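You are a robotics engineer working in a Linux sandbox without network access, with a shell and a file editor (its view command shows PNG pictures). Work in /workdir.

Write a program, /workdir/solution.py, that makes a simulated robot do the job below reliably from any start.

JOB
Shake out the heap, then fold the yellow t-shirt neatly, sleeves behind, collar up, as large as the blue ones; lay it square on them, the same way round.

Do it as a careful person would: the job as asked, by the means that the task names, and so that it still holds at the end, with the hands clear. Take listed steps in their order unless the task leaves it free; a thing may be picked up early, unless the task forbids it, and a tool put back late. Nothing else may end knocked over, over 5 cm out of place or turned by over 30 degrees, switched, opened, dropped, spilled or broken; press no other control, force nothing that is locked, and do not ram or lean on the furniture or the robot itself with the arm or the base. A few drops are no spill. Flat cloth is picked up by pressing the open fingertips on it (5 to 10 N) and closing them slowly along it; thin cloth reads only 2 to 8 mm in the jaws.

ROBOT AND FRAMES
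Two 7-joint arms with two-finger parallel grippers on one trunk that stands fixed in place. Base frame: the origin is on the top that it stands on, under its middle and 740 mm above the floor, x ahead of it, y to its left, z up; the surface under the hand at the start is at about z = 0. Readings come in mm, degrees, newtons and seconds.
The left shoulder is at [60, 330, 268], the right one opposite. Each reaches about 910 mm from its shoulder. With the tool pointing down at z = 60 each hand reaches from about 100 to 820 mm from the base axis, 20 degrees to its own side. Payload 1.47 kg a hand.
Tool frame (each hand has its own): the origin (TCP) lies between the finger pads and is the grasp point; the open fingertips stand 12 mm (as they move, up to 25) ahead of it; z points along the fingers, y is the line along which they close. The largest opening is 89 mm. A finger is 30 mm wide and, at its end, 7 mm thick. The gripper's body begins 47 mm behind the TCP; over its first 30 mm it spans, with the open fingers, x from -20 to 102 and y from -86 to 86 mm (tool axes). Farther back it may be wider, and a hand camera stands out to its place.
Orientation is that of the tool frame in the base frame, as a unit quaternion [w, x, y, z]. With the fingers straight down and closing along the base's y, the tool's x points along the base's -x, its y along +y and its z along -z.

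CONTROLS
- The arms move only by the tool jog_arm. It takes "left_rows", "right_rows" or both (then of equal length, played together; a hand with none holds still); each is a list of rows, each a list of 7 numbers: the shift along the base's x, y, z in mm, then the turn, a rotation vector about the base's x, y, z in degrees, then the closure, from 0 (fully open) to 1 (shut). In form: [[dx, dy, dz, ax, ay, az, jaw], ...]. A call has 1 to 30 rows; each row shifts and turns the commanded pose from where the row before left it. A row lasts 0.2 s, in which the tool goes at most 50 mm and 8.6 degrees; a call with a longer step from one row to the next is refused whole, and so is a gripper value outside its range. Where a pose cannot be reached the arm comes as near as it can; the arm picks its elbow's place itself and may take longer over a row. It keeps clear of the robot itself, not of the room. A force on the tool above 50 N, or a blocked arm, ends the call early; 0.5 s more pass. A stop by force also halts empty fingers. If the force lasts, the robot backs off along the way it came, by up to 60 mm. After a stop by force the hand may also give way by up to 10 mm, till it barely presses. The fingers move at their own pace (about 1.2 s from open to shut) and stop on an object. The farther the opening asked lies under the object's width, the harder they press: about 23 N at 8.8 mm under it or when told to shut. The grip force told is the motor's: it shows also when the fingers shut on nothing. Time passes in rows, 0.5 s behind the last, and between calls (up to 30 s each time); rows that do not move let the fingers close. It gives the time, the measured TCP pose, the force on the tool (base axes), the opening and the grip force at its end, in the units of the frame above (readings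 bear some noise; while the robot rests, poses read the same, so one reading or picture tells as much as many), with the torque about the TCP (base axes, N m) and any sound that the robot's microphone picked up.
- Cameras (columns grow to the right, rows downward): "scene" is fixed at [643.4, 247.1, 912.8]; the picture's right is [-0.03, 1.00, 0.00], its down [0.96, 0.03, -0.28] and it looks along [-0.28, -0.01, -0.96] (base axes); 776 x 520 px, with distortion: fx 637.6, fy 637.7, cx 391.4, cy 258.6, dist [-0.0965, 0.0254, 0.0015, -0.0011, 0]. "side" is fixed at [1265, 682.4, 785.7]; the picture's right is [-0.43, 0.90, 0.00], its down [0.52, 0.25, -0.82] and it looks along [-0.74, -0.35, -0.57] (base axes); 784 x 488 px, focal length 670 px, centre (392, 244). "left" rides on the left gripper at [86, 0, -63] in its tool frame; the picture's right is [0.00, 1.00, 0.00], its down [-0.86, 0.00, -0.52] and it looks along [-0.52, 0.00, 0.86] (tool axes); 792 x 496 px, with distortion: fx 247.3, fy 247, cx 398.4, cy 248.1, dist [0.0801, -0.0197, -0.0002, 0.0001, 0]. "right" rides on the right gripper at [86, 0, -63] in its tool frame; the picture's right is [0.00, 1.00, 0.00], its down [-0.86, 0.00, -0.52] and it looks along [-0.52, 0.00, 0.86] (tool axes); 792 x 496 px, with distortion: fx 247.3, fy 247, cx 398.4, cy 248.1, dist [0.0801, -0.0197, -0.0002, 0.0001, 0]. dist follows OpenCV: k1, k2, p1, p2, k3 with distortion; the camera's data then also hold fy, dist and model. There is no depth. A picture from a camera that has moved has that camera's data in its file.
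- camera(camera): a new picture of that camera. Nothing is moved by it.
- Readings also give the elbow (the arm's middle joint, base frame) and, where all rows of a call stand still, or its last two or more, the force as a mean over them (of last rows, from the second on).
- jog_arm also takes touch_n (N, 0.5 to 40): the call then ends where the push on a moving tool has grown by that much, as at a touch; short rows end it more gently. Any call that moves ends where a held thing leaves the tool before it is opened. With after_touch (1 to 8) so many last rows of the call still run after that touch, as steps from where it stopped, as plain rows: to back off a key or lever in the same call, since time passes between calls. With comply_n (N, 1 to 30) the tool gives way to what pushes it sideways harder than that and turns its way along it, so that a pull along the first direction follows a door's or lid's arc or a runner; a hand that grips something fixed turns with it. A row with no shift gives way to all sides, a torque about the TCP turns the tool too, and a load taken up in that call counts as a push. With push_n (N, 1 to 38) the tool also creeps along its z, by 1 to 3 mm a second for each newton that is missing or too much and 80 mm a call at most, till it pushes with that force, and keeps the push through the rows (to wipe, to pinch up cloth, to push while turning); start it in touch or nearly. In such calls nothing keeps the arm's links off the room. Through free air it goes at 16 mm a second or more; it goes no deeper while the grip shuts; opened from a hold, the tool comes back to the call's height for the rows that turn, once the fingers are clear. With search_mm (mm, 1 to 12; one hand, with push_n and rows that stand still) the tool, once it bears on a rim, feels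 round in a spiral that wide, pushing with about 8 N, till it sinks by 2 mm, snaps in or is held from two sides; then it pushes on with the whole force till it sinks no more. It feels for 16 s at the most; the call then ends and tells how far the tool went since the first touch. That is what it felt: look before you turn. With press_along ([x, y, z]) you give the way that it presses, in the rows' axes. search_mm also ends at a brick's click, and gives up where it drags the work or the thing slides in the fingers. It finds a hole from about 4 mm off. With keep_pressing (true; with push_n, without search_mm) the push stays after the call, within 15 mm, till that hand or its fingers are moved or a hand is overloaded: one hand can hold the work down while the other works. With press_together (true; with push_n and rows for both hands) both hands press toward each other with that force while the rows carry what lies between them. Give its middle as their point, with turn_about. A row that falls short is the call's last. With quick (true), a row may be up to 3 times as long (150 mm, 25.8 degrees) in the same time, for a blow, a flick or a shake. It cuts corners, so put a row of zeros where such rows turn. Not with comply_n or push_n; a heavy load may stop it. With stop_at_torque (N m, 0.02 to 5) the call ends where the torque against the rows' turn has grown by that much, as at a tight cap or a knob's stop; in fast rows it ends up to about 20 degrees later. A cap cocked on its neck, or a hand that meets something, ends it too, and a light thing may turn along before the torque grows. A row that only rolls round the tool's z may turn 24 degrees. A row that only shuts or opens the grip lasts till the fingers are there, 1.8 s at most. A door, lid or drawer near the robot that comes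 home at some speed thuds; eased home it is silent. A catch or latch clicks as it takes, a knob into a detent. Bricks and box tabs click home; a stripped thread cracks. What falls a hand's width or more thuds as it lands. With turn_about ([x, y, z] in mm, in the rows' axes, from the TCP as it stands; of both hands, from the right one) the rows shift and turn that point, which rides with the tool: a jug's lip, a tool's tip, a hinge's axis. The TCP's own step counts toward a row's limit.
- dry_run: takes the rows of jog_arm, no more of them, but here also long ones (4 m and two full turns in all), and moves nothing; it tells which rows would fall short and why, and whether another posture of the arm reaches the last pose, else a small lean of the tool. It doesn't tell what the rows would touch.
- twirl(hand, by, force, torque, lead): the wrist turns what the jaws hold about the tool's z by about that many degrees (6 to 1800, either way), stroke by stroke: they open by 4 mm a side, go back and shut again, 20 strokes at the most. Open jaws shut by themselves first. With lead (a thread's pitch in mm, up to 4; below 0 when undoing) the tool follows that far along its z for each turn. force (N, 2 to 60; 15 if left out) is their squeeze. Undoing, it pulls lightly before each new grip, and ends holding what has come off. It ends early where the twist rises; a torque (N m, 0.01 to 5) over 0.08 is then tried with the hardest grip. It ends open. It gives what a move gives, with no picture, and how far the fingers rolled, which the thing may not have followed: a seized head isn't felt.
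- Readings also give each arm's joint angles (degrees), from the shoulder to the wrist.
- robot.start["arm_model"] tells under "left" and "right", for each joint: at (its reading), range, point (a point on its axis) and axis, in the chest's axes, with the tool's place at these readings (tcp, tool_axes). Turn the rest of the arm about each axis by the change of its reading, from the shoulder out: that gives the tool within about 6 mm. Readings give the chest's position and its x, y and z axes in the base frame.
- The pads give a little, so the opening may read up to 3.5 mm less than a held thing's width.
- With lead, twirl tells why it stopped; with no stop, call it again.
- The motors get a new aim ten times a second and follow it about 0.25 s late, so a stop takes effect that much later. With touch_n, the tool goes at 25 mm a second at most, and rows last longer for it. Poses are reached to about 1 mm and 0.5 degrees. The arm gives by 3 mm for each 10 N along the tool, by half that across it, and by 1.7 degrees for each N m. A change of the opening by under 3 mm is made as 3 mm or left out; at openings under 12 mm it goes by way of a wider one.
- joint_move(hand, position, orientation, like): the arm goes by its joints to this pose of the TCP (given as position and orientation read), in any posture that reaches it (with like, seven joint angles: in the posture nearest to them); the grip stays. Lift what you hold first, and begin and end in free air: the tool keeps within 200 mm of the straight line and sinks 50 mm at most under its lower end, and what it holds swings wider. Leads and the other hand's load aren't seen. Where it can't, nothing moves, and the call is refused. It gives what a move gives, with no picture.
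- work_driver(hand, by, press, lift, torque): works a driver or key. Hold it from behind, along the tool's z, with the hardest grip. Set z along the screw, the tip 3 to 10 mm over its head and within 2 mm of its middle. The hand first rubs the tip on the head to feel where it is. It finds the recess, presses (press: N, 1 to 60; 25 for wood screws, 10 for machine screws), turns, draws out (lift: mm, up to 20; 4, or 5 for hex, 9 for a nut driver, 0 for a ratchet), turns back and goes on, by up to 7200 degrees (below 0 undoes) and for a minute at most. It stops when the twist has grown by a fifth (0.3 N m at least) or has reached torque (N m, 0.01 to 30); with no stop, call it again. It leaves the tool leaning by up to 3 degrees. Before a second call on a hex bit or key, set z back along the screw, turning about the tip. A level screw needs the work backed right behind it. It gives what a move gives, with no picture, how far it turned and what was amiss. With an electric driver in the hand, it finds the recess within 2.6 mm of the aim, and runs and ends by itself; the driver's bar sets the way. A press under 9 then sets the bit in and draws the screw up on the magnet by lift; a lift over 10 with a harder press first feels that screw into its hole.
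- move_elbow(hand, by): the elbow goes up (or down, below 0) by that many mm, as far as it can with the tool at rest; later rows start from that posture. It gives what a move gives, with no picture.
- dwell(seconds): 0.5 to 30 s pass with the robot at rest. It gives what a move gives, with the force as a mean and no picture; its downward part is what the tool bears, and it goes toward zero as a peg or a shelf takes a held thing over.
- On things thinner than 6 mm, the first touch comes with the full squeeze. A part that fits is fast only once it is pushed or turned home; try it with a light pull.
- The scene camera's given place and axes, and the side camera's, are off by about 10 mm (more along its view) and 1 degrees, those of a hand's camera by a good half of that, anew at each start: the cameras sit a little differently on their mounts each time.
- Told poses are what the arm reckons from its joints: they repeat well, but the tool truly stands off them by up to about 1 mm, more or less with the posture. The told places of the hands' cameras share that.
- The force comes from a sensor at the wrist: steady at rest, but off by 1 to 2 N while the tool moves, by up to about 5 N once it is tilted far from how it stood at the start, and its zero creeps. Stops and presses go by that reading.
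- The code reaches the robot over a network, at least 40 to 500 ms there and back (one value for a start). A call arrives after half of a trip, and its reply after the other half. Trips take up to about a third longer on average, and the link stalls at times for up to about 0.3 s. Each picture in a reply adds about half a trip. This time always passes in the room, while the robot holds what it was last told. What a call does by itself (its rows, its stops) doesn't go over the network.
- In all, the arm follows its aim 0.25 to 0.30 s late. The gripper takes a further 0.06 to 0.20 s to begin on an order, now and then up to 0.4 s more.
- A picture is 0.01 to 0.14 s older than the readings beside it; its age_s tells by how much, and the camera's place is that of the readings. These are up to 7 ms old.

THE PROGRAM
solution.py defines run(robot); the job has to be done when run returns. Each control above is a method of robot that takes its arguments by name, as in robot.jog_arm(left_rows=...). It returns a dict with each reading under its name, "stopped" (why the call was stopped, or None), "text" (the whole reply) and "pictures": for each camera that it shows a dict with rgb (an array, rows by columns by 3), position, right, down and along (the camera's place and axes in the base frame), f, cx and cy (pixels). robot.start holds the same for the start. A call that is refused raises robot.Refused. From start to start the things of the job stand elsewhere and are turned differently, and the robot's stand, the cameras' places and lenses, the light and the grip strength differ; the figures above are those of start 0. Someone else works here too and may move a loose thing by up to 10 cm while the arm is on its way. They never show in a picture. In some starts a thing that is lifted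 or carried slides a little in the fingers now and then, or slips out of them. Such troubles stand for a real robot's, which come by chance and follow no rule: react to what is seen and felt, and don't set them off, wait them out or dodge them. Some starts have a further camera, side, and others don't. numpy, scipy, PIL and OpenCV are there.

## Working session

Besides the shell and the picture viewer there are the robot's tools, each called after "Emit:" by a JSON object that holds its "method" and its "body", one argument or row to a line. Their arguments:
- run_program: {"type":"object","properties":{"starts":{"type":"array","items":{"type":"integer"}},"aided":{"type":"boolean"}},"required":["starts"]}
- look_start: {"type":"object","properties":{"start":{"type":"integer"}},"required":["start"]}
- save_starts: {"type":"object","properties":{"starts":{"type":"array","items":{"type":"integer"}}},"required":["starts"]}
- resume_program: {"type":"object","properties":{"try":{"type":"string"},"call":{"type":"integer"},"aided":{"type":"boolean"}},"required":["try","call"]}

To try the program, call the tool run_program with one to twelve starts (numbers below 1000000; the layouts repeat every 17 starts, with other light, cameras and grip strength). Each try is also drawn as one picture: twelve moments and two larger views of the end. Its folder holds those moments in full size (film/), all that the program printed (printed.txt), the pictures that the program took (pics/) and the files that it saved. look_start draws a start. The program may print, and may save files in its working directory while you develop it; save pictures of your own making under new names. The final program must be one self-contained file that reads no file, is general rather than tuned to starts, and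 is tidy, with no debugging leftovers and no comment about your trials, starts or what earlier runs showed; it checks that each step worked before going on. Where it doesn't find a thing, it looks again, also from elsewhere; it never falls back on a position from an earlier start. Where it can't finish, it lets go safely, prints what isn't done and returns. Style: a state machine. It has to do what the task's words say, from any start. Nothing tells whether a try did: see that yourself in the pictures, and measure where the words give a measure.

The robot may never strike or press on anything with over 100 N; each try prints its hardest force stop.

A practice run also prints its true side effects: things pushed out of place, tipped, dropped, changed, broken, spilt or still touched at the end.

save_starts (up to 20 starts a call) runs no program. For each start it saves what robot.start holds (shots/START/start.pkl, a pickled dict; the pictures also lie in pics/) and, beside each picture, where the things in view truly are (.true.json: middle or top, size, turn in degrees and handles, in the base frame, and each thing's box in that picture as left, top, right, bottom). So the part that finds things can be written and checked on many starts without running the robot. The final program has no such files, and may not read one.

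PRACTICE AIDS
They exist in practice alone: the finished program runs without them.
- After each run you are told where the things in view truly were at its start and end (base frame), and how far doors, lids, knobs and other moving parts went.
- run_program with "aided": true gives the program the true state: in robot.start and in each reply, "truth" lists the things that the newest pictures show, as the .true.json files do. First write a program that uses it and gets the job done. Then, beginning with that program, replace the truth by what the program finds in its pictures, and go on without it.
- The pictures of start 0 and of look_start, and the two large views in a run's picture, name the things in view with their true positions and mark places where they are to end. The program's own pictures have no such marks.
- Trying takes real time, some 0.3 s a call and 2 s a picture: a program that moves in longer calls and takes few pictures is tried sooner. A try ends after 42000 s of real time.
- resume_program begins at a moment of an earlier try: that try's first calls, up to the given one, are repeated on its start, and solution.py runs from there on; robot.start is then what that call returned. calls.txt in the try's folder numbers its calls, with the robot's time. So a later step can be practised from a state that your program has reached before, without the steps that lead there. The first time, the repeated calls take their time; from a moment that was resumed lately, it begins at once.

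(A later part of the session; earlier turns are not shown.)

```bash
cd /workdir; cat src/a_geom.py src/b_arm.py
```

```text
import base64
import contextlib
import itertools
from enum import Enum

import cv2
import numpy as np
from scipy import ndimage as ndi
from scipy.optimize import least_squares
from scipy.spatial.transform import Rotation

HANDS = ("left", "right")
UP = np.array([0.0, 0.0, 1.0])
CORNERS = np.array([(-1, -1), (1, -1), (1, 1), (-1, 1)])


class Trouble(Exception):
    """A step did not work; the state machine looks again and goes on from what it sees."""


class NoWay(Trouble):
    """The arms cannot do a step where the shirt lies."""


class Unfinished(Exception):
    """The job cannot be finished."""


# ---------------------------------------------------------------- geometry

def other(hand):
    return "left" if hand == "right" else "right"


def norm(v):
    return np.linalg.norm(v, axis=-1)


def unit(v):
    v = np.asarray(v, float)
    return v / np.maximum(norm(v), 1e-9)[..., None]


def heading(degrees):
    """The level unit vector at this angle from the base's x."""
    a = np.radians(degrees)
    return np.stack([np.cos(a), np.sin(a), 0 * a], -1)


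def bearing(v):
    return np.degrees(np.arctan2(v[..., 1], v[..., 0]))


def wrap(degrees):
    return (degrees + 180) % 360 - 180


def at_height(p, z):
    return np.array([p[0], p[1], z], float)


def spin(rotvec):
    """Rotation matrices of rotation vectors (radians)."""
    rotvec = np.asarray(rotvec, float)
    return Rotation.from_rotvec(rotvec.reshape(-1, 3)).as_matrix().reshape(rotvec.shape + (3,))


def turn_between(a, b):
    """The rotation vectors that take frames a to frames b."""
    m = b @ np.swapaxes(a, -1, -2)
    return Rotation.from_matrix(m.reshape(-1, 3, 3)).as_rotvec().reshape(m.shape[:-1])


def tool_down(yaw, lean=0.0, toward=0.0):
    """Fingers down with the tool's x at this yaw, then leant so that they point toward a bearing."""
    x = heading(yaw)
    frame = np.stack([x, np.cross(-UP, x), 0 * x - UP], -1)
    return spin(np.radians(lean)[..., None] * np.cross(-UP, heading(toward))) @ frame


def segment_distance(p, a, b):
    a, b = np.asarray(a, float), np.asarray(b, float)
    t = np.clip((p - a) @ (b - a) / max((b - a) @ (b - a), 1e-9), 0, 1)
    return norm(p - a - t[..., None] * (b - a))


class Frame:
    """Level axes of a shirt: up points to its collar, side to the right of that. May stand for many at once."""

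    def __init__(self, origin, angle):
        self.origin, self.angle = np.asarray(origin, float) * [1, 1, 0], angle
        self.up, self.side = heading(angle), heading(angle - 90)

    def __getitem__(self, index):
        return Frame(self.origin[index], self.angle[index])

    def at(self, local):
        """The places of points given as (side, up)."""
        local = np.asarray(local, float)
        origin = self.origin if local.ndim == 1 else self.origin[..., None, :]
        return origin + local @ np.stack([self.side, self.up], -2)

    def local(self, points):
        offset = points - self.origin
        return np.stack([(offset * self.side).sum(-1), (offset * self.up).sum(-1)], -1)


class Box(Frame):
    """A folded shirt or a pile of them, with its origin in the middle; the size is width and length."""

    def __init__(self, origin, angle, size, height=0.0):
        super().__init__(origin, angle)
        self.size, self.height = np.array(size, float), height

    def __getitem__(self, index):
        return Box(self.origin[index], self.angle[index], self.size, self.height)

    def facing(self, angle):
        """The same rectangle, with that one of its four edges up which is nearest to the angle."""
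        quarters = round(wrap(angle - self.angle) / 90)
        return Box(self.origin, self.angle + 90 * quarters, np.roll(self.size, quarters), self.height)

    def toward(self, goal, share):
        """Where it is after a share of the arc to the goal, turning evenly about one point."""
        turn, chord = wrap(goal.angle - self.angle), goal.origin - self.origin
        length = norm(chord) * share * np.sinc(share * turn / 360) / np.sinc(turn / 360)
        shift = length[..., None] * heading(bearing(chord) + (share - 1) * turn / 2)
        return Box(self.origin + shift, self.angle + share * turn, self.size)

    def outside(self, points):
        beyond = np.abs(self.local(points)) - self.size / 2
        return norm(np.maximum(beyond, 0)) + np.minimum(beyond.max(-1), 0)

    def corners(self, margin=0.0):
        return self.at(CORNERS * (self.size / 2 + margin))


class View:
    """A picture with its camera's data."""

    def __init__(self, picture):
        self.rgb = picture["rgb"]
        self.position = np.array(picture["position"], float)
        self.axes = np.array([picture["right"], picture["down"], picture["along"]], float)
        self.lens = np.array([[picture["f"], 0, picture["cx"]],
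                              [0, picture.get("fy", picture["f"]), picture["cy"]], [0, 0, 1.0]])
        self.dist = np.array(picture.get("dist", np.zeros(5)), float)

    def pixels(self, local):
        """Pixels of points given in the camera's axes; far outside the picture where not in view."""
        z = np.maximum(local[..., 2], 1e-3)
        x, y = local[..., 0] / z, local[..., 1] / z
        r2 = np.minimum(x * x + y * y, 100)
        (fx, _, cx), (_, fy, cy) = self.lens[:2]
        k1, k2, p1, p2, k3 = self.dist
        gain = 1 + r2 * (k1 + r2 * (k2 + r2 * k3))
        u = fx * (x * gain + 2 * p1 * x * y + p2 * (r2 + 2 * x * x)) + cx
        v = fy * (y * gain + p1 * (r2 + 2 * y * y) + 2 * p2 * x * y) + cy
        ahead = (local[..., 2] > 1) & (r2 < 1.1 * (cx * cx + cy * cy) / fx ** 2 + 0.1)
        return np.where(ahead[..., None], np.stack([u, v], -1), -999).astype(np.float32)

    def project(self, points):
        return self.pixels((points - self.position) @ self.axes.T)

    def holds(self, pixels):
        return ((pixels > 2) & (pixels < np.array(self.rgb.shape[1::-1]) - 3)).all(-1)


# ---------------------------------------------------------------- the arms and the room

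# Spheres round the right arm standing upright: link, place from the shoulder, radius. The left is its mirror image.
LINK_SPHERES = np.array([
    (0, 0, 0, -225, 54), (0, 0, 0, -150, 46), (0, 0, 0, -70, 46), (0, 0, 15, 0, 50),
    (1, 0, 75, 0, 52), (1, 0, 80, 65, 50), (1, 0, 65, 135, 52), (1, 0, 0, 155, 48),
    (2, 10, 0, 225, 48), (2, 52, 15, 293, 48), (2, 52, -30, 293, 48),
    (3, 52, -80, 293, 48), (3, 15, -80, 345, 48), (3, -25, -60, 390, 48), (3, -25, 0, 400, 47),
    (4, -25, 0, 470, 44), (4, -25, -50, 555, 40), (4, -25, -55, 635, 42),
    (5, -25, 0, 635, 45), (5, -101, 0, 625, 48), (5, -101, 0, 700, 46)], float)
# A hand's place is that of its shut fingertips, this far ahead of the TCP.
TIP = 25.0
# Spheres round the gripper and its camera, in tool axes from the fingertips.
TOOL_SPHERES = np.array([(0, 0, -155, 52), (0, 0, -110, 48), (0, 52, -73, 30), (0, -52, -73, 30),
                         (86, 0, -88, 24), (-45, 0, -115, 25), (0, 0, -35, 22)], float)
RADII = np.r_[LINK_SPHERES[:, 4], TOOL_SPHERES[:, 3]]
SHOULDER, WRIST, GRIPPER = 8, 17, len(LINK_SPHERES)   # where these parts end or begin among the spheres
FLOOR_GRACE = np.r_[[999] * SHOULDER, [12] * (GRIPPER - SHOULDER), 12, 12, 32, 32, 12, 12, 999]
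POLE = [((0, 0, 0), (0, 0, 60), 50), ((45, 0, 100), (-100, 0, 100), 32),
        ((-5, 0, 120), (-160, 0, 780), 24), ((-110, -25, 825), (-110, 25, 825), 75)]
STRAIGHT_ELBOW = 26.0
TUCKED = np.array([0, -42, 0, 156, 0, 66, 0])     # joint angles with the arm drawn in
TABLE_LENGTH, TABLE_DEPTH = 1430.0, 810.0
SHELF_DEPTH, SHELF_HEIGHT, SHELF_MARGIN = 300.0, 678.0, 30.0


class Arm:
    """Kinematics of one arm, for many postures at once (radians)."""

    def __init__(self, model, chest, mirrored):
        self.at = np.radians(model["at"])
        self.limits = np.radians(model["range"])
        self.points = np.array(model["point"]) + chest
        self.axes = unit(model["axis"])
        self.base = at_height(self.points[0], 0)
        self.tool = Rotation.from_matrix(np.array(model["tool_axes"]).T).as_matrix()
        self.tip = np.array(model["tcp"]) + chest + TIP * self.tool[:, 2]
        self.cross = np.array([np.cross(np.eye(3), a) for a in self.axes])
        self.cross2 = self.cross @ self.cross
        turns, shifts = self.chain(np.zeros((1, 7)))
        link = LINK_SPHERES[:, 0].astype(int)
        upright = self.points[0] + LINK_SPHERES[:, 1:4] * [1, -1 if mirrored else 1, 1]
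        self.link = np.r_[link, np.full(len(TOOL_SPHERES), 6)]
        self.centres = np.r_[np.einsum("sab,sa->sb", turns[0, link], upright - shifts[0, link]),
                             self.tip + TOOL_SPHERES[:, :3] @ self.tool.T]

    def chain(self, q):
        d = (q - self.at)[..., None, None]
        turns = np.eye(3) + np.sin(d) * self.cross + (1 - np.cos(d)) * self.cross2
        shifts = self.points[..., None] - turns @ self.points[..., None]
        for j in range(1, 7):
            shifts[:, j] = shifts[:, j - 1] + turns[:, j - 1] @ shifts[:, j]
            turns[:, j] = turns[:, j - 1] @ turns[:, j]
        return turns, shifts[..., 0]

    def pose(self, q):
        turns, shifts = self.chain(q)
        return turns[:, 6] @ self.tip + shifts[:, 6], turns[:, 6] @ self.tool

    def spheres(self, q):
        turns, shifts = self.chain(q)
        return np.einsum("nsab,sb->nsa", turns[:, self.link], self.centres) + shifts[:, self.link]

    def plain(self, q):
        """Whether a joint move can be trusted to end in these postures: the wrist is well ahead of the first axis."""
        wrist = self.spheres(q)[:, WRIST + 1] - self.base
        return (q[:, 1] > -1.0) & ((wrist * heading(np.degrees(q[:, 0] * self.axes[0, 2]))).sum(1) > 110)

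    def follow(self, q, position, frame, steps):
        """Go toward tool poses with the least joint motion, as the arm's controller does. Also gives the miss."""
        for _ in range(steps):
            turns, shifts = self.chain(q)
            tip = turns[:, 6] @ self.tip + shifts[:, 6]
            axes = (turns @ self.axes[..., None])[..., 0]
            levers = tip[:, None] - (turns @ self.points[..., None])[..., 0] - shifts
            jacobian = np.concatenate([np.cross(axes, levers), 200 * axes], 2)
            m = frame @ np.swapaxes(turns[:, 6] @ self.tool, 1, 2)
            twist = np.stack([m[:, 2, 1] - m[:, 1, 2], m[:, 0, 2] - m[:, 2, 0], m[:, 1, 0] - m[:, 0, 1]], 1) / 2
            angle = np.arctan2(norm(twist), (np.einsum("nii->n", m) - 1) / 2)
            error = np.c_[position - tip, 200 * unit(twist) * angle[:, None]]
            gram = np.swapaxes(jacobian, 1, 2) @ jacobian + 30 * np.eye(6)
            dq = (jacobian @ np.linalg.solve(gram, error[..., None]))[..., 0]
            dq *= np.minimum(1, 0.5 / np.maximum(np.abs(dq).max(1), 1e-9))[:, None]
            q = np.clip(q + dq, self.limits[:, 0], self.limits[:, 1])
        return q, norm(error)

    def postures(self, position, frame, swivel):
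        """An elbow-up posture for each tool pose, with the elbow swung out by about so much. Also gives the miss."""
        wrist = position - 272 * frame[:, :, 2] - self.points[0]
        around = np.arctan2(wrist[:, 1], wrist[:, 0])
        reach = np.clip(norm(wrist) - 50, 120, 620)
        hand = self.axes[0, 2]
        q = np.zeros((len(position), 7))
        q[:, 2] = swivel
        q[:, 0] = hand * around - 0.7 * q[:, 2]
        q[:, 3] = 0.4 + np.arccos((reach ** 2 - 298 ** 2 - 351 ** 2) / (2 * 298 * 351))
        q[:, 1] = np.arctan2(norm(wrist[:, :2]), wrist[:, 2]) - 0.5 * q[:, 3]
        q[:, 5] = np.pi - q[:, 1] - q[:, 3]
        twist = turn_between(self.pose(q)[1], frame)
        q[:, 6] = -hand * twist[:, 2]
        return self.follow(np.clip(q, self.limits[:, 0], self.limits[:, 1]), position, frame, 14)


class Room:
    """The table, with a wall and shelves along one side, a wall at one end and a fan off the other."""

    def __init__(self, angle, end, wall):
        self.axes = np.array([heading(angle), heading(angle + 90), UP])   # to the free end, to the wall, up
        self.end, self.wall = end, wall
        self.pile = None

    def on_table(self, points):
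        """How far inside the table's outline the points lie."""
        u, v = points @ self.axes[0] - self.end, points @ self.axes[1] - self.wall
        return np.minimum(np.minimum(-u, u + TABLE_LENGTH), np.minimum(-v, v + TABLE_DEPTH))

    def from_walls(self, points):
        return np.minimum(self.wall - points @ self.axes[1], points @ self.axes[0] - self.end + TABLE_LENGTH)

    def ground(self, points):
        """The height at which cloth would lie at these points: it drapes down from the pile."""
        if self.pile is None:
            return 0 * points[..., 0]
        return self.pile.height * np.clip(0.85 - self.pile.outside(points) / 50, 0, 1)

    def gaps(self, centres):
        """The gap between each sphere of an arm and the nearest fixed thing."""
        u, v, z = np.moveaxis(centres @ self.axes.T - [self.end, self.wall, 0], -1, 0)
        beside, below = np.maximum(-SHELF_DEPTH - v, 0), np.maximum(SHELF_HEIGHT - z, 0)
        shelf = np.sqrt(beside ** 2 + below ** 2 + np.maximum(u - 10, 0) ** 2)
        along = np.maximum(np.minimum(np.abs(u + 215), np.abs(u + TABLE_LENGTH - 215)) - 25, 0)
        bracket = np.sqrt(along ** 2 + np.maximum(-255 - v, 0) ** 2 + np.maximum(SHELF_HEIGHT - 25 - z, 0) ** 2)
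        fan = np.sqrt((u - 470) ** 2 + (v + 420) ** 2 + (z - 250) ** 2) - 260
        gap = np.minimum.reduce([shelf - SHELF_MARGIN, bracket - SHELF_MARGIN / 2, fan, -v, u + TABLE_LENGTH])
        for a, b, radius in POLE:
            gap = np.minimum(gap, segment_distance(centres, a, b) - radius)
        floor = np.hypot(z - self.ground(centres), np.minimum(self.on_table(centres), 0))
        return np.minimum(gap, floor + FLOOR_GRACE) - RADII


def sphere_gaps(a, a_radii, b, b_radii):
    """For each sphere of a, the gap to the nearest of b."""
    squares = (a * a).sum(-1)[..., None] + (b * b).sum(-1)[..., None, :] - 2 * a @ np.swapaxes(b, -1, -2)
    return (np.sqrt(np.maximum(squares, 0)) - b_radii).min(-1) - a_radii


def sag(frame, opening):
    """How far the lowest corner of the fingertips of a leaning hand lies under their middle."""
    return np.abs(frame[..., 2, :2]) @ [15, opening / 2 + 4]


def easy_lean(away):
    """How far the tool had best lean outward at points this far from its arm's foot: more where high or far."""
    radius, z = norm(away[..., :2]), away[..., 2]
    return np.maximum(np.clip((z - 200) * 0.22, 0, 75) * np.clip((radius - 220) / 250, 0, 1),
                      np.clip((np.hypot(radius, 0.5 * z) - 660) * 0.27, 0, 70))


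class Planner:
    """Finds postures and paths that keep the arms off the room, the pole and each other."""

    def __init__(self, arms, room):
        self.arms, self.room = arms, room
        self.rng = np.random.default_rng(0)
        # What stays of an arm wherever it is moved aside: its column and the room round its shoulder.
        rank = np.arange(len(RADII))
        column = np.where(rank[:, None] < 4, UP * (45 + 70 * rank[:, None]),
                          55 * heading(60.0 * rank) + UP * (270 + 60 * ((rank[:, None] - 4) // 6)))
        self.columns = {hand: arm.base + column for hand, arm in arms.items()}

    def clearance(self, hand, q, others=None):
        """The least gap in each posture; others are the other arm's spheres."""
        centres = self.arms[hand].spheres(q)
        gap = self.room.gaps(centres)[:, 4:].min(1)
        own = sphere_gaps(centres[:, WRIST:], RADII[WRIST:], centres[:, :SHOULDER + 1], RADII[:SHOULDER + 1])
        gap = np.minimum(gap, own.min(1) + 5)
        if others is not None:
            gap = np.minimum(gap, sphere_gaps(centres, RADII, others, RADII).min(1))
        return gap

    def strain(self, hand, q, miss, others=None):
        """Under 1 for a posture with room to spare, over 10 for one that will not do."""
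        limits = self.arms[hand].limits
        spare = np.degrees(np.minimum(q - limits[:, 0], limits[:, 1] - q)).min(1)
        spare = np.minimum(spare, (np.degrees(q[:, 3]) - STRAIGHT_ELBOW) / 2)
        gap = self.clearance(hand, q, others)
        return (np.maximum(40 - gap, 0) / 9) ** 2 + (np.maximum(10 - spare, 0) / 2.5) ** 2 + np.maximum(miss - 3, 0)

    def roll(self, hand, q, positions, frames, others=None):
        """Follow key poses (paths, keys, ...) from postures q. Gives the worst strain and the postures at the keys."""
        arm = self.arms[hand]
        worst = np.zeros(len(q))
        visited = [q]
        for k in range(1, positions.shape[1]):
            shift, turn = positions[:, k] - positions[:, k - 1], turn_between(frames[:, k - 1], frames[:, k])
            parts = int(np.clip(max(np.median(norm(shift)) / 70, np.median(norm(turn)) / 0.3), 0, 7)) + 1
            for t in np.arange(1, parts + 1) / parts:
                q, miss = arm.follow(q, positions[:, k - 1] + t * shift, spin(t * turn) @ frames[:, k - 1], 3)
                near = others if others is None or others.ndim == 2 else others[k - 1] + t * (others[k] - others[k - 1])
                worst = np.maximum(worst, self.strain(hand, q, miss, near))
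            visited.append(q)
        return worst, np.stack(visited, 1)

    def shape(self, hand, keys, others, rounds=7, count=72):
        """Choose the tool's frames along a path, within what each key allows, and the posture to begin in."""
        arm = self.arms[hand]
        positions = np.array([key.position for key in keys])
        yaws = np.array([key.yaw for key in keys])
        loose = np.array([[key.roll, key.pitch, key.swing] for key in keys])
        wanted = np.array([key.frame() for key in keys])
        easy = easy_lean(positions - arm.base)[:, None] * heading(bearing(positions - arm.base) - 90)
        mean = np.clip(np.einsum("kab,ka->kb", tool_down(yaws), easy), -loose, loose)
        spread = np.minimum(loose, 50) * 0.5
        best = None
        for attempt in range(rounds):
            drift = self.rng.normal(size=(count, 1, 3)) * 0.7 + self.rng.normal(size=(count, len(keys), 3)) * 0.6
            drift[:8] = 0
            offsets = np.clip(mean + spread * drift, -loose, loose)
            if best is not None:
                offsets[0] = best[3]
            axes = np.radians(offsets[..., None, :]) * tool_down(yaws)
            frames = spin(axes[..., 2]) @ spin(axes[..., 0] + axes[..., 1]) @ wanted
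            if best is None:
                q, miss = arm.postures(np.tile(positions[0], (count, 1)), frames[:, 0], 0.55 * self.rng.normal(size=count))
            else:
                q = best[2][0] + 0.25 * self.rng.normal(size=(count, 7)) * (np.arange(count) > 0)[:, None]
                q, miss = arm.follow(q, positions[0], frames[:, 0], 7)
            worst, visited = self.roll(hand, q, np.tile(positions, (count, 1, 1)), frames, others)
            worst += np.maximum(miss - 3, 0) + 30 * ~arm.plain(q)
            cost = (worst + 1.5 * ((offsets / np.maximum(loose, 1)) ** 2).mean(1).sum(1)
                    + 0.25 * np.abs(np.diff(visited, axis=1)).max(2).sum(1) + 0.3 * np.abs(visited[:, 0, 2]))
            order = np.argsort(cost)
            best = worst[order[0]], frames[order[0]], visited[order[0]], offsets[order[0]], cost[order[0]]
            mean = offsets[order[:8]].mean(0)
            spread = 0.5 * spread + 0.6 * offsets[order[:8]].std(0)
            if (attempt >= 2 and best[0] < 0.7) or (attempt >= 2 and best[0] > 400 / attempt):
                break
        return Course(hand, keys, best[1], best[2], best[0], best[4])

    def tucked(self, hand):
        """A posture with the arm drawn in and turned to where it has room."""
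        q = np.radians(TUCKED + self.rng.normal(size=(12, 7)) * [50, 5, 5, 4, 5, 10, 30])
        return q[(self.clearance(hand, q, self.columns[other(hand)]) + 99 * self.arms[hand].plain(q)).argmax()]

    def route(self, hand, start, goal, others, floor):
        """Postures that lead from start to goal by straight joint moves, the hand staying above floor.
        Among the postures tried on the way are some with the arm tucked in, to turn past the pole."""
        arm = self.arms[hand]
        ends = np.array([start, goal])
        at_ends = self.clearance(hand, ends, others)
        floor = min(floor, arm.pose(ends)[0][:, 2].min() - 15)

        def roomy(q):
            """Only near a tight start or goal may the arm be as tight as there."""
            least = (at_ends - 3 + 25 * np.abs(q[:, None] - ends).max(2)).min(1)
            return self.clearance(hand, q, others) > np.minimum(least, 22)

        def free(a, b):
            q = (a[:, None] + np.linspace(0, 1, 22)[:, None] * (b - a)[:, None]).reshape(-1, 7)
            ok = roomy(q) & (arm.pose(q)[0][:, 2] > floor)
            return ok.reshape(len(a), -1).all(1)

        if free(ends[:1], ends[1:])[0]:
            return [goal]
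        trees = [[[start]], [[goal]]]
        for attempt in range(14):
            mix = self.rng.uniform(-0.1, 1.1, size=(150, 7))
            via = start + mix * (goal - start) + self.rng.normal(size=(150, 7)) * (0.2 + 0.06 * attempt)
            if attempt:
                via[:60, 1:6] = np.radians(TUCKED[1:6] + self.rng.normal(size=(60, 5)) * [12, 12, 9, 15, 20])
                via[:30, 0] = ends[np.arange(30) % 2, 0] + 0.15 * self.rng.normal(size=30)
            via = np.clip(via, arm.limits[:, 0] + 0.1, arm.limits[:, 1] - 0.1)
            via = via[roomy(via) & arm.plain(via)]
            if not len(via):
                continue
            links = []
            for tree in trees:
                tips = np.array([branch[-1] for branch in tree])
                nearest = np.abs(via[:, None] - tips).max(2).argmin(1)
                links.append((nearest, free(tips[nearest], via)))
            both = np.flatnonzero(links[0][1] & links[1][1])
            if len(both):
                paths = [trees[0][links[0][0][i]] + [via[i]] + trees[1][links[1][0][i]][::-1] for i in both]
                path = min(paths, key=lambda path: np.abs(np.diff(path, axis=0)).max(1).sum())
                short = [start]
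                while len(path) > 1:
                    reached = free(np.tile(path[0], (len(path) - 1, 1)), np.array(path[1:]))
                    path = path[1 + max(np.flatnonzero(reached), default=0):]
                    short.append(path[0])
                return short[1:]
            for tree, (nearest, ok) in zip(trees, links):
                tree += [tree[nearest[i]] + [via[i]] for i in np.flatnonzero(ok)[:25]]
        return None


class Key:
    """A key point of a hand's path. The tool points down at a yaw and leans along a level vector, in degrees.
    The planner may add as much turn about the tool's x (roll), y (pitch) and z (swing) as given."""

    def __init__(self, position, yaw, roll, pitch, swing, lean=0 * UP):
        self.position, self.yaw = np.array(position, float), float(yaw)
        self.roll, self.pitch, self.swing, self.lean = roll, pitch, swing, lean

    def frame(self):
        return tool_down(self.yaw, norm(self.lean), bearing(self.lean))


class Course:
    """A planned path: its keys with the tool's frame and the arm's posture at each."""

    def __init__(self, hand, keys, frames, postures, strain, cost):
        self.hand, self.frames, self.postures, self.strain, self.cost = hand, frames, postures, strain, cost
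        self.positions = np.array([key.position for key in keys]) + sag(frames, 0.0)[:, None] * UP

    def pose(self, index):
        """The tool's pose at a key, or part of the way on to the next."""
        key, share = int(index), index % 1
        if not share:
            return self.positions[key], self.frames[key]
        return (self.positions[key] + share * (self.positions[key + 1] - self.positions[key]),
                spin(share * turn_between(self.frames[key], self.frames[key + 1])) @ self.frames[key])
```

```bash
cd /workdir; cat src/c_body.py src/d_sight.py
```

```text
# ---------------------------------------------------------------- the controls

WIDEST = 89.0
CAMERA_PLACE = np.array([86.0, 0.0, -63.0 - TIP])
CAMERA_AXES = np.array([[0, 1, 0], [-0.857, 0, -0.515], [-0.515, 0, 0.857]])
# The outline of an open finger as its hand's camera sees it, from the middle of its pad.
FINGER_OUTLINE = np.array([(-14.8, 0.4, -18), (-14.8, 0.4, 12), (14.8, 0.4, 12), (14.8, 8.3, 12), (14.8, 8.5, -4)])


def camera_shift(view, opening):
    """How far a hand's camera sits off its told place, in its own axes, by where the dark fingers show."""
    corners = FINGER_OUTLINE + [0, opening / 2, -TIP]
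    points = np.concatenate([np.linspace(a, b, 8)[1:-1] for a, b in zip(corners, corners[1:])])
    along = np.repeat(np.diff(corners, axis=0), 6, 0)
    local = (np.r_[points, points * [1, -1, 1]] - CAMERA_PLACE) @ CAMERA_AXES.T
    outward = unit(np.cross(np.r_[along, -along * [1, -1, 1]] @ CAMERA_AXES.T, local))
    shade, shift = np.log(view.rgb.mean(2, dtype=np.float32) + 10), np.zeros(3)
    for step, reach in ((2.5, 2.5), (0.8, 1.0), (0.25, 0.6)):
        shifts = shift + step * np.array(list(itertools.product(range(-7, 8), repeat=3)))
        smooth = cv2.GaussianBlur(shade, (0, 0), reach)
        beside, on = (cv2.remap(smooth, view.pixels(local - shifts[:, None] + d * outward), None, cv2.INTER_LINEAR)
                      for d in (reach, -reach))
        contrast = np.tanh(beside - on).mean(1)
        shift = shifts[contrast.argmax()]
    return shift * (contrast.max() > 0.3)


def each(value, hand):
    return value[hand] if isinstance(value, dict) else value


def poses(courses, index):
    return {hand: course.pose(index) for hand, course in courses.items()}


class Body:
    """The robot's controls with its newest readings."""

    def __init__(self, robot):
        self.robot, self.now = robot, robot.start
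        chest = np.array(robot.start["chest position"], float)
        self.arms = {hand: Arm(robot.start["arm_model"][hand], chest, hand == "left") for hand in HANDS}
        self.opening = {hand: WIDEST for hand in HANDS}
        self.camera_shifts = {hand: camera_shift(View(robot.start["pictures"][hand]), robot.start[hand + "_width"])
                              for hand in HANDS}

    def call(self, control, **arguments):
        self.now = getattr(self.robot, control)(**arguments)
        return self.now

    def look(self, camera):
        view = View(self.robot.camera(camera=camera)["pictures"][camera])
        view.position += self.camera_shifts.get(camera, np.zeros(3)) @ view.axes
        return view

    def pose(self, hand):
        w, x, y, z = self.now[hand + "_orientation"]
        frame = Rotation.from_quat([x, y, z, w]).as_matrix()
        return self.now[hand + "_position"] + TIP * frame[:, 2], frame

    def posture(self, hand):
        return np.radians(self.now[hand + "_joint angles"])

    def spheres(self, hand):
        return self.arms[hand].spheres(self.posture(hand)[None])[0]

    def width(self, hand):
        return self.now[hand + "_width"]

    def swing(self, hand, goal, splits=3):
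        """Go straight by the joints to a posture, in pieces that keep the tool near a straight line."""
        start = self.posture(hand)
        if np.abs(goal - start).max() < 0.02:
            return
        steps = np.linspace(0, 1, 13)[:, None]
        path, frames = self.arms[hand].pose(start + steps * (goal - start))
        direct = (segment_distance(path, path[0], path[-1]).max() < 150
                  and path[:, 2].min() > min(path[0, 2], path[-1, 2]) - 35)
        if (direct or not splits) and self.arms[hand].plain(goal[None])[0]:
            x, y, z, w = Rotation.from_matrix(frames[-1]).as_quat()
            with contextlib.suppress(self.robot.Refused):
                reply = self.call("joint_move", hand=hand, position=(path[-1] - TIP * frames[-1, :, 2]).tolist(),
                                  orientation=[float(w), float(x), float(y), float(z)],
                                  like=np.degrees(goal).tolist())
                if reply["stopped"]:
                    raise Trouble(f"the {hand} arm was stopped: {reply['stopped']}")
                return
        if not splits:
            Rows(self, [hand]).to({hand: (path[-1], frames[-1])}).play()
            return
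        self.swing(hand, (start + goal) / 2, splits - 1)
        if np.abs(self.posture(hand) - (start + goal) / 2).max() < 0.2:
            self.swing(hand, goal, splits - 1)


class Rows:
    """Rows for one hand or both, built from poses and then played."""

    def __init__(self, body, hands):
        self.body = body
        self.poses = {hand: body.pose(hand) for hand in hands}
        self.opening = {hand: body.opening[hand] for hand in hands}
        self.rows = {hand: [] for hand in hands}

    def to(self, poses, speed=240.0, opening=None, least=1):
        """Go to the poses at a speed in mm/s, the jaws going evenly to an opening, or each to its own."""
        shifts = {hand: place - self.poses[hand][0] - TIP * (frame - self.poses[hand][1])[:, 2]
                  for hand, (place, frame) in poses.items()}
        turns = {hand: np.degrees(turn_between(self.poses[hand][1], poses[hand][1])) for hand in poses}
        count = max(least, *(int(np.ceil(max(norm(shifts[hand]) * 5 / speed, norm(turns[hand]) / max(8.2, speed / 30))))
                             for hand in poses))
        for hand in poses:
            goal = self.opening[hand] if opening is None else each(opening, hand)
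            for gap in np.linspace(self.opening[hand], goal, count + 1)[1:]:
                self.rows[hand].append(np.r_[shifts[hand] / count, turns[hand] / count, 1 - gap / WIDEST])
            self.poses[hand], self.opening[hand] = poses[hand], goal
        return self

    def by(self, shift, speed=240.0, opening=None, least=1):
        """Shift all hands alike, or each by its own shift."""
        return self.to({hand: (place + each(shift, hand), frame) for hand, (place, frame) in self.poses.items()},
                       speed, opening, least)

    def along(self, courses, keys, speed):
        for key in keys:
            self.to(poses(courses, key), speed)
        return self

    def rest(self, count):
        return self.by(np.zeros(3), least=count)

    def play(self, **options):
        rows = {hand: np.array(rows) for hand, rows in self.rows.items()}
        for first in range(0, len(next(iter(rows.values()))), 30):
            part = {hand: rows[hand][first:first + 30] for hand in rows}
            if any(norm(r[:, :3]).max() > 49.9 or norm(r[:, 3:6]).max() > 8.5 for r in part.values()):
                options["quick"] = True
            reply = self.body.call("jog_arm", **{hand + "_rows": part[hand].tolist() for hand in part}, **options)
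            for hand in part:
                reached = part[hand][-1, 6] == part[hand][0, 6] or not reply["stopped"]
                self.body.opening[hand] = (1 - part[hand][-1, 6]) * WIDEST if reached else self.body.width(hand)
            if reply["stopped"] and "touch_n" not in options:
                raise Trouble(f"the move was stopped: {reply['stopped']}")
            if reply["stopped"]:
                return
        for hand, (place, _) in self.poses.items():
            if "push_n" not in options and norm(self.body.pose(hand)[0] - place) > 45:
                raise Trouble(f"the {hand} hand did not get where it was sent")


# ---------------------------------------------------------------- seeing

FINGER_SPHERES = np.array([(0, side * y, z - TIP, r) for side in (-1, 1)
                           for y, z, r in ((49, 3, 15), (50, -14, 17), (54, -32, 21), (72, -48, 24))]
                          + [(0, 0, -110, 44)], float)
POLE_SPHERES = np.array([(*(np.array(a) + t * np.subtract(b, a)), radius + 8) for a, b, radius in POLE
                         for t in np.linspace(0, 1, int(norm(np.subtract(b, a)) / radius) + 2)])


def tints(rgb, blur=0.8):
    """Warmth (yellow against blue), redness (red against green) and brightness of each pixel."""
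    smooth = cv2.GaussianBlur(rgb.astype(np.float32), (0, 0), blur) + 3
    red, green, blue = np.moveaxis(np.log(smooth), -1, 0)
    return (red + green) / 2 - blue, red - green, smooth.mean(2)


def yellowness(rgb):
    """Above 0 on the yellow shirt."""
    warmth, redness, brightness = tints(rgb)
    least = 0.54 - 0.14 * np.clip((35 - brightness) / 20, 0, 1)
    return np.minimum(warmth - least, np.minimum(redness + 0.05, 0.3 + 0.2 * warmth - redness) * 3)


def blueness(rgb):
    """Above 0 on the blue shirts."""
    warmth, redness, _ = tints(rgb, 1.2)
    return np.minimum(-0.09 - warmth, -0.1 - redness)


def grey_warmth(warmth, redness, brightness):
    """The warmth of grey things in a picture: the colder of its two peaks, grey and wood."""
    usable = (brightness > 45) & (brightness < 235) & (redness > -0.2)
    counts, edges = np.histogram(warmth[usable], bins=120, range=(-0.4, 0.8))
    counts, levels = np.sqrt(ndi.gaussian_filter1d(counts.astype(float), 2.5)), (edges[1:] + edges[:-1]) / 2
    wood = ndi.maximum_filter1d(np.r_[counts[27:], np.zeros(27)], 11)
    score = (counts + 0.05 * counts.max()) * (wood + 0.25 * counts.max()) * np.exp(-((levels - 0.04) / 0.3) ** 2)
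    return levels[score.argmax()]


def find_room(views, bases):
    """Fit the table's outline to the wood in the views; the walls are where no veined floor shows beyond it."""
    step = 6
    line = np.arange(-1410, 1411, step)
    cells = np.stack([*np.meshgrid(line, line, indexing="ij"), np.zeros((len(line),) * 2)], -1)
    wood, plain, veins = np.zeros((3,) + cells.shape[:2], np.float32)
    for view in views:
        warmth, redness, brightness = tints(view.rgb, 1.2)
        warmth = warmth - grey_warmth(warmth, redness, brightness)
        telling = (brightness > 35) & (warmth > -0.2) & (warmth < 0.8) & (redness > -0.25)
        votes = np.where(telling, np.where(warmth > 0.135, 1, -1), 0).astype(np.float32)
        shade = np.log(view.rgb.mean(2, dtype=np.float32) + 5)
        grain = np.abs(cv2.GaussianBlur(shade, (0, 0), 1.5) - cv2.GaussianBlur(shade, (0, 0), 4))
        grain = cv2.medianBlur(np.clip(grain * 3000, 0, 255).astype(np.uint8), 31).astype(np.float32)
        pixels = view.project(cells)
        votes = cv2.remap(votes, pixels, None, cv2.INTER_NEAREST) * (norm(cells - view.position) < 3 * view.position[2])
        wood += votes > 0
        plain += votes < 0
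        veins += (votes < 0) * cv2.remap(grain, pixels, None, cv2.INTER_NEAREST)
    score = np.where(wood > 0, 1, np.where(plain > 0, -0.6, 0)).astype(np.float32)
    fits = []
    for angle in np.arange(180.0):
        turned = cv2.warpAffine(score, cv2.getRotationMatrix2D((len(line) // 2,) * 2, -angle, 1), score.shape)
        inside = cv2.boxFilter(turned, -1, (int(TABLE_DEPTH / step), int(TABLE_LENGTH / step)),
                               normalize=False, borderType=cv2.BORDER_CONSTANT)
        for base in bases:
            inside[np.abs(line - base @ heading(angle)) > TABLE_LENGTH / 2 - 30] = -1e8
            inside[:, np.abs(line - base @ heading(angle + 90)) > TABLE_DEPTH / 2 - 30] = -1e8
        i, j = np.unravel_index(inside.argmax(), inside.shape)
        fits.append((inside[i, j], angle, line[i], line[j]))
    _, angle, middle_u, middle_v = max(fits)
    u, v = cells @ heading(angle) - middle_u, cells @ heading(angle + 90) - middle_v
    known = (plain > 0) & (wood == 0)

    def floor_share(beyond, beside):
        strip = known & (beyond > 30) & (beyond < 300) & beside
        return (veins[strip] > 25 * plain[strip]).sum() / (50 + strip.sum())

    side = np.sign(sum(s * (floor_share(s * u - TABLE_LENGTH / 2, np.abs(v) < 300)
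                            - floor_share(s * v - TABLE_DEPTH / 2, np.abs(u) < TABLE_LENGTH / 2)) for s in (1, -1))) or 1
    return Room(angle - 180 * (side < 0), side * middle_u + TABLE_LENGTH / 2, side * middle_v + TABLE_DEPTH / 2)


def unhidden(eye, points, spheres):
    """Whether each point can be seen from the eye past the spheres (x, y, z, radius). Eyes may be many."""
    rays = points - eye[..., None, :]
    length = norm(rays)[..., None]
    centres = spheres[..., :3] - eye[..., None, :]
    along = rays @ np.swapaxes(centres, -1, -2) / length
    nearest = np.clip(along, 0, length)
    squares = (centres ** 2).sum(-1)[..., None, :] - 2 * along * nearest + nearest ** 2
    return (squares > spheres[..., None, :, 3] ** 2).all(-1)


def with_radii(centres, radii):
    return np.concatenate([centres, np.broadcast_to(radii[:, None], centres.shape[:-1] + (1,))], -1)


def own_blinds(centres, position, frame):
    """The spheres of an arm that can stand before its own hand camera."""
    fingers = position[..., None, :] + FINGER_SPHERES[:, :3] @ np.swapaxes(frame, -1, -2)
    return np.concatenate([with_radii(centres[..., :WRIST, :], RADII[:WRIST] + 10),
                           with_radii(fingers, FINGER_SPHERES[:, 3])], -2)


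class Grid:
    """Level cells; columns run along the base's x, rows along its y."""

    def __init__(self, origin, step):
        self.origin, self.step = origin, step

    def index(self, points):
        return (np.asarray(points)[..., :2] - self.origin[:2]) / self.step

    def place(self, indices):
        indices = np.asarray(indices, float)
        return np.concatenate([self.origin[:2] + indices * self.step, 0 * indices[..., :1]], -1)

    def at(self, values, points):
        column, row = np.moveaxis(self.index(points), -1, 0)
        found = ndi.map_coordinates(values, [np.ravel(row), np.ravel(column)], order=1, mode="nearest")
        return found.reshape(row.shape)


class Chart(Grid):
    """A square as seen from above, put together from views, the most trusted first.
    What it shows is taken to lie at a height over the table or, if draped, over the table and the pile."""

    def __init__(self, centre, half, views, room, height, draped=True, step=2.0):
        super().__init__(at_height(centre, height) - [half, half, 0], step)
        line = np.arange(int(2 * half / step) // 5 * 5) * step
        self.cells = self.origin + np.stack([*np.meshgrid(line, line), np.zeros((len(line),) * 2)], -1)
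        self.cells[..., 2] += draped * room.ground(self.cells)
        self.near_table = room.on_table(self.cells) > -70
        self.source = np.full(self.cells.shape[:2], -1)
        self.layers = []
        coarse = self.cells[2::5, 2::5]
        for index, view in enumerate(views):
            pixels = view.project(self.cells)
            clear = unhidden(view.position, coarse.reshape(-1, 3), view.blinds).reshape(coarse.shape[:2])
            if view.position[2] > SHELF_HEIGHT:
                for level in (SHELF_HEIGHT, min(SHELF_HEIGHT + 200, view.position[2])):
                    crossing = coarse + (view.position - coarse) * level / view.position[2]
                    clear &= crossing @ room.axes[1] < room.wall - SHELF_DEPTH - 15
            seen = np.kron(clear, np.ones((5, 5), bool))
            seen &= view.holds(pixels)
            self.source[seen & (self.source < 0)] = index
            self.layers.append((view, pixels))

    def merged(self, measure, unknown=-1):
        """A measure of the pictures, laid out on the chart."""
        layers = [cv2.remap(measure(view.rgb), pixels, None, cv2.INTER_LINEAR) for view, pixels in self.layers]
        merged = np.full_like(layers[0], unknown)
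        for index, values in enumerate(layers):
            merged[self.source == index] = values[self.source == index]
        return merged

    def outline(self, colour, least=4000.0):
        """The outline of the largest patch of a colour, or None."""
        mask = largest_patch((self.merged(colour) > 0) & self.near_table)
        return Outline(self, mask) if mask.sum() * self.step ** 2 > least else None

    def hidden(self, points):
        """Whether no view shows these points."""
        return self.at(np.pad(self.source[1:-1, 1:-1] < 0, 1, constant_values=True).astype(float), points) > 0


def largest_patch(mask):
    labels, count = ndi.label(ndi.binary_opening(mask, iterations=1))
    if not count:
        return np.zeros_like(mask)
    return ndi.binary_fill_holes(labels == np.bincount(labels.ravel())[1:].argmax() + 1)


class Outline:
    """The outline of a patch on a grid: its rim in steps of about 8 mm, with the way inward at each."""

    def __init__(self, grid, mask):
        self.grid, self.mask = grid, mask
        self.area = mask.sum() * grid.step ** 2
        inner, outer = (cv2.distanceTransform(m.astype(np.uint8), cv2.DIST_L2, 5) for m in (mask, ~mask))
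        self.depth = (inner - outer - mask + 0.5) * grid.step
        stride = int(8 / grid.step)
        self.points = grid.place(np.argwhere(mask[::stride, ::stride])[:, ::-1] * stride)
        self.centre = self.points.mean(0)
        contour = max(cv2.findContours(mask.astype(np.uint8), cv2.RETR_EXTERNAL, cv2.CHAIN_APPROX_NONE)[0], key=len)
        line = ndi.gaussian_filter1d(grid.place(contour[::-1, 0]), 3.5 / grid.step, axis=0, mode="wrap")
        line = np.r_[line, line[:1]]
        along = np.r_[0, np.cumsum(norm(np.diff(line, axis=0)))]
        steps = np.linspace(0, along[-1], max(int(along[-1] / 8), 8), endpoint=False)
        self.rim = np.stack([np.interp(steps, along, column) for column in line.T], 1)
        self.inward = np.cross(UP, unit(ndi.gaussian_filter1d(self.rim, 2.2, axis=0, order=1, mode="wrap")))

    def inside(self, points):
        """How far inside the outline the points lie."""
        return self.grid.at(self.depth, points)

    def extent(self, start, direction):
        """How far the patch reaches from a point in a direction."""
        steps = np.arange(0, 400.0)
        return np.max(steps[self.inside(start + steps[:, None] * direction) > 0], initial=0)

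    def box(self, eye=None, height=0.0):
        """The rectangle along the patch's four edges. An eye beyond an edge also sees the flank under it."""
        angle = cv2.minAreaRect(self.rim[:, :2].astype(np.float32))[2]
        for _ in range(3):
            frame, edges, slopes = Frame(self.centre, angle), [], []
            for outward in heading(angle + np.array([-90.0, 0, 90, 180])):
                out, along = (self.rim - frame.origin) @ outward, (self.rim - frame.origin) @ np.cross(UP, outward)
                on_edge = (out > 0) & (np.abs(along - (along.max() + along.min()) / 2) < 0.36 * np.ptp(along))
                edges.append(np.percentile(out[on_edge], 60))
                slopes.append(np.polyfit(along[on_edge], out[on_edge], 1)[0])
                if eye is not None:
                    edges[-1] -= max((eye - frame.origin) @ outward - edges[-1], 0) * height / eye[2]
            angle -= np.degrees(np.median(slopes))
        right, top, left, bottom = edges
        return Box(frame.at([(right - left) / 2, (top - bottom) / 2]), frame.angle, [right + left, top + bottom], height)

    def features(self):
        """The shape as seen from each point of the rim, in that point's own axes."""
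        count = len(self.rim)
        axes = np.stack([self.inward, np.cross(self.inward, UP)], 1)
        steps = np.array([2, 4, 7, 12, 20, 34])
        steps = np.r_[steps, -steps]
        neighbours = self.rim[(np.arange(count)[:, None] + steps) % count] - self.rim[:, None]
        neighbours = neighbours @ np.swapaxes(axes, 1, 2) / (4.0 * np.abs(steps)[:, None])
        radii = np.repeat([45.0, 95, 170, 270, 390], 9)
        fan = heading(np.outer([34, 30, 26, 20, 15], np.arange(-4, 5)).ravel())[:, :2] * radii[:, None]
        around = np.tanh(self.inside(self.rim[:, None] + fan @ axes) / (0.3 * radii))
        middle = (axes @ (self.centre - self.rim)[..., None])[..., 0] / 120
        whole = np.tile([self.area / 4e4 - 2.7, count / 50 - 3.5], (count, 1))
        return np.c_[neighbours.reshape(count, -1), around, middle, whole].astype(np.float32)


# The right half of the flat shirt's outline, from the middle of the hem.
HEM, ARMPIT, CUFF, SLEEVE_TIP = (170, 0), (170, 265), (206, 260), (262, 340)
SHOULDER_TIP, NECK_SIDE, NAPE = (149, 427), (54, 473), (0, 462)
LENGTH = NECK_SIDE[1]


def pattern(folds=None):
    """Points round the flat shirt. Folds tell for each side (1, -1) that is folded in how far out the fold lies."""
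    halves = []
    for side in (1, -1):
        corners = [HEM, ARMPIT, CUFF, SLEEVE_TIP, SHOULDER_TIP]
        if folds and side in folds:
            corners = [(folds[side], 0), (folds[side], np.interp(folds[side], *zip(NECK_SIDE, SHOULDER_TIP)))]
        corners = np.array([(0, 0), *corners, NECK_SIDE, NAPE]) * [side, 1]
        halves += [np.linspace(a, b, int(norm(b - a) / 15) + 1, endpoint=False) for a, b in zip(corners, corners[1:])]
    return np.concatenate(halves)


def fit_pattern(outline, points, guesses):
    """The frame near one of the guesses in which the points lie best on the outline."""
    def depths(pose):
        return np.r_[outline.inside(Frame([pose[0], pose[1], 0], pose[2] / 3).at(points)), 0.3 * (pose - first)]

    fits = []
    for guess in guesses:
        pose = first = np.r_[guess.origin[:2], 3 * guess.angle]
        for scale in (40, 7):
            fit = least_squares(depths, pose, loss="cauchy", f_scale=scale, max_nfev=25,
                                jac=lambda p: np.stack([depths(p + d) - depths(p - d) for d in np.eye(3)], 1) / 2)
            pose = fit.x
        fits.append((fit.cost, pose))
    pose = min(fits, key=lambda fit: fit[0])[1]
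    return Frame([pose[0], pose[1], 0], pose[2] / 3)


def find_collar(views, frame, neck, height, play=24):
    """Look for the dark band of the front neckline under a point of the frame. Gives its contrast and its shift."""
    arc = np.radians(np.arange(-60, 61, 6.0))
    normal = np.stack([np.sin(arc), -np.cos(arc)], 1)
    shifts = np.stack(np.meshgrid(*[np.arange(-play, play + 1, 2.0)] * 2), -1).reshape(-1, 2)
    best = (0.0, np.zeros(2))
    for view in views:
        probes = frame.at(neck + 70 * normal[::4]) + height * UP
        pixels = view.project(probes)
        if not (unhidden(view.position, probes, view.blinds).all() and view.holds(pixels).all()):
            continue
        shade = np.log(cv2.GaussianBlur(view.rgb.mean(2, dtype=np.float32), (0, 0), 1.1) + 5)
        for radius in (50, 58, 66):
            rings = [np.add(neck, [0, radius - 64]) + shifts[:, None] + (radius + d) * normal for d in (-11, 0, 11)]
            inner, band, outer = (cv2.remap(shade, view.project(frame.at(ring) + height * UP), None, cv2.INTER_LINEAR)
                                  for ring in rings)
            contrast = np.clip(np.minimum(inner, outer) - band, -0.1, 0.12).mean(1)
            best = max(best, (contrast.max(), shifts[contrast.argmax()]), key=lambda found: found[0])
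    return best
```

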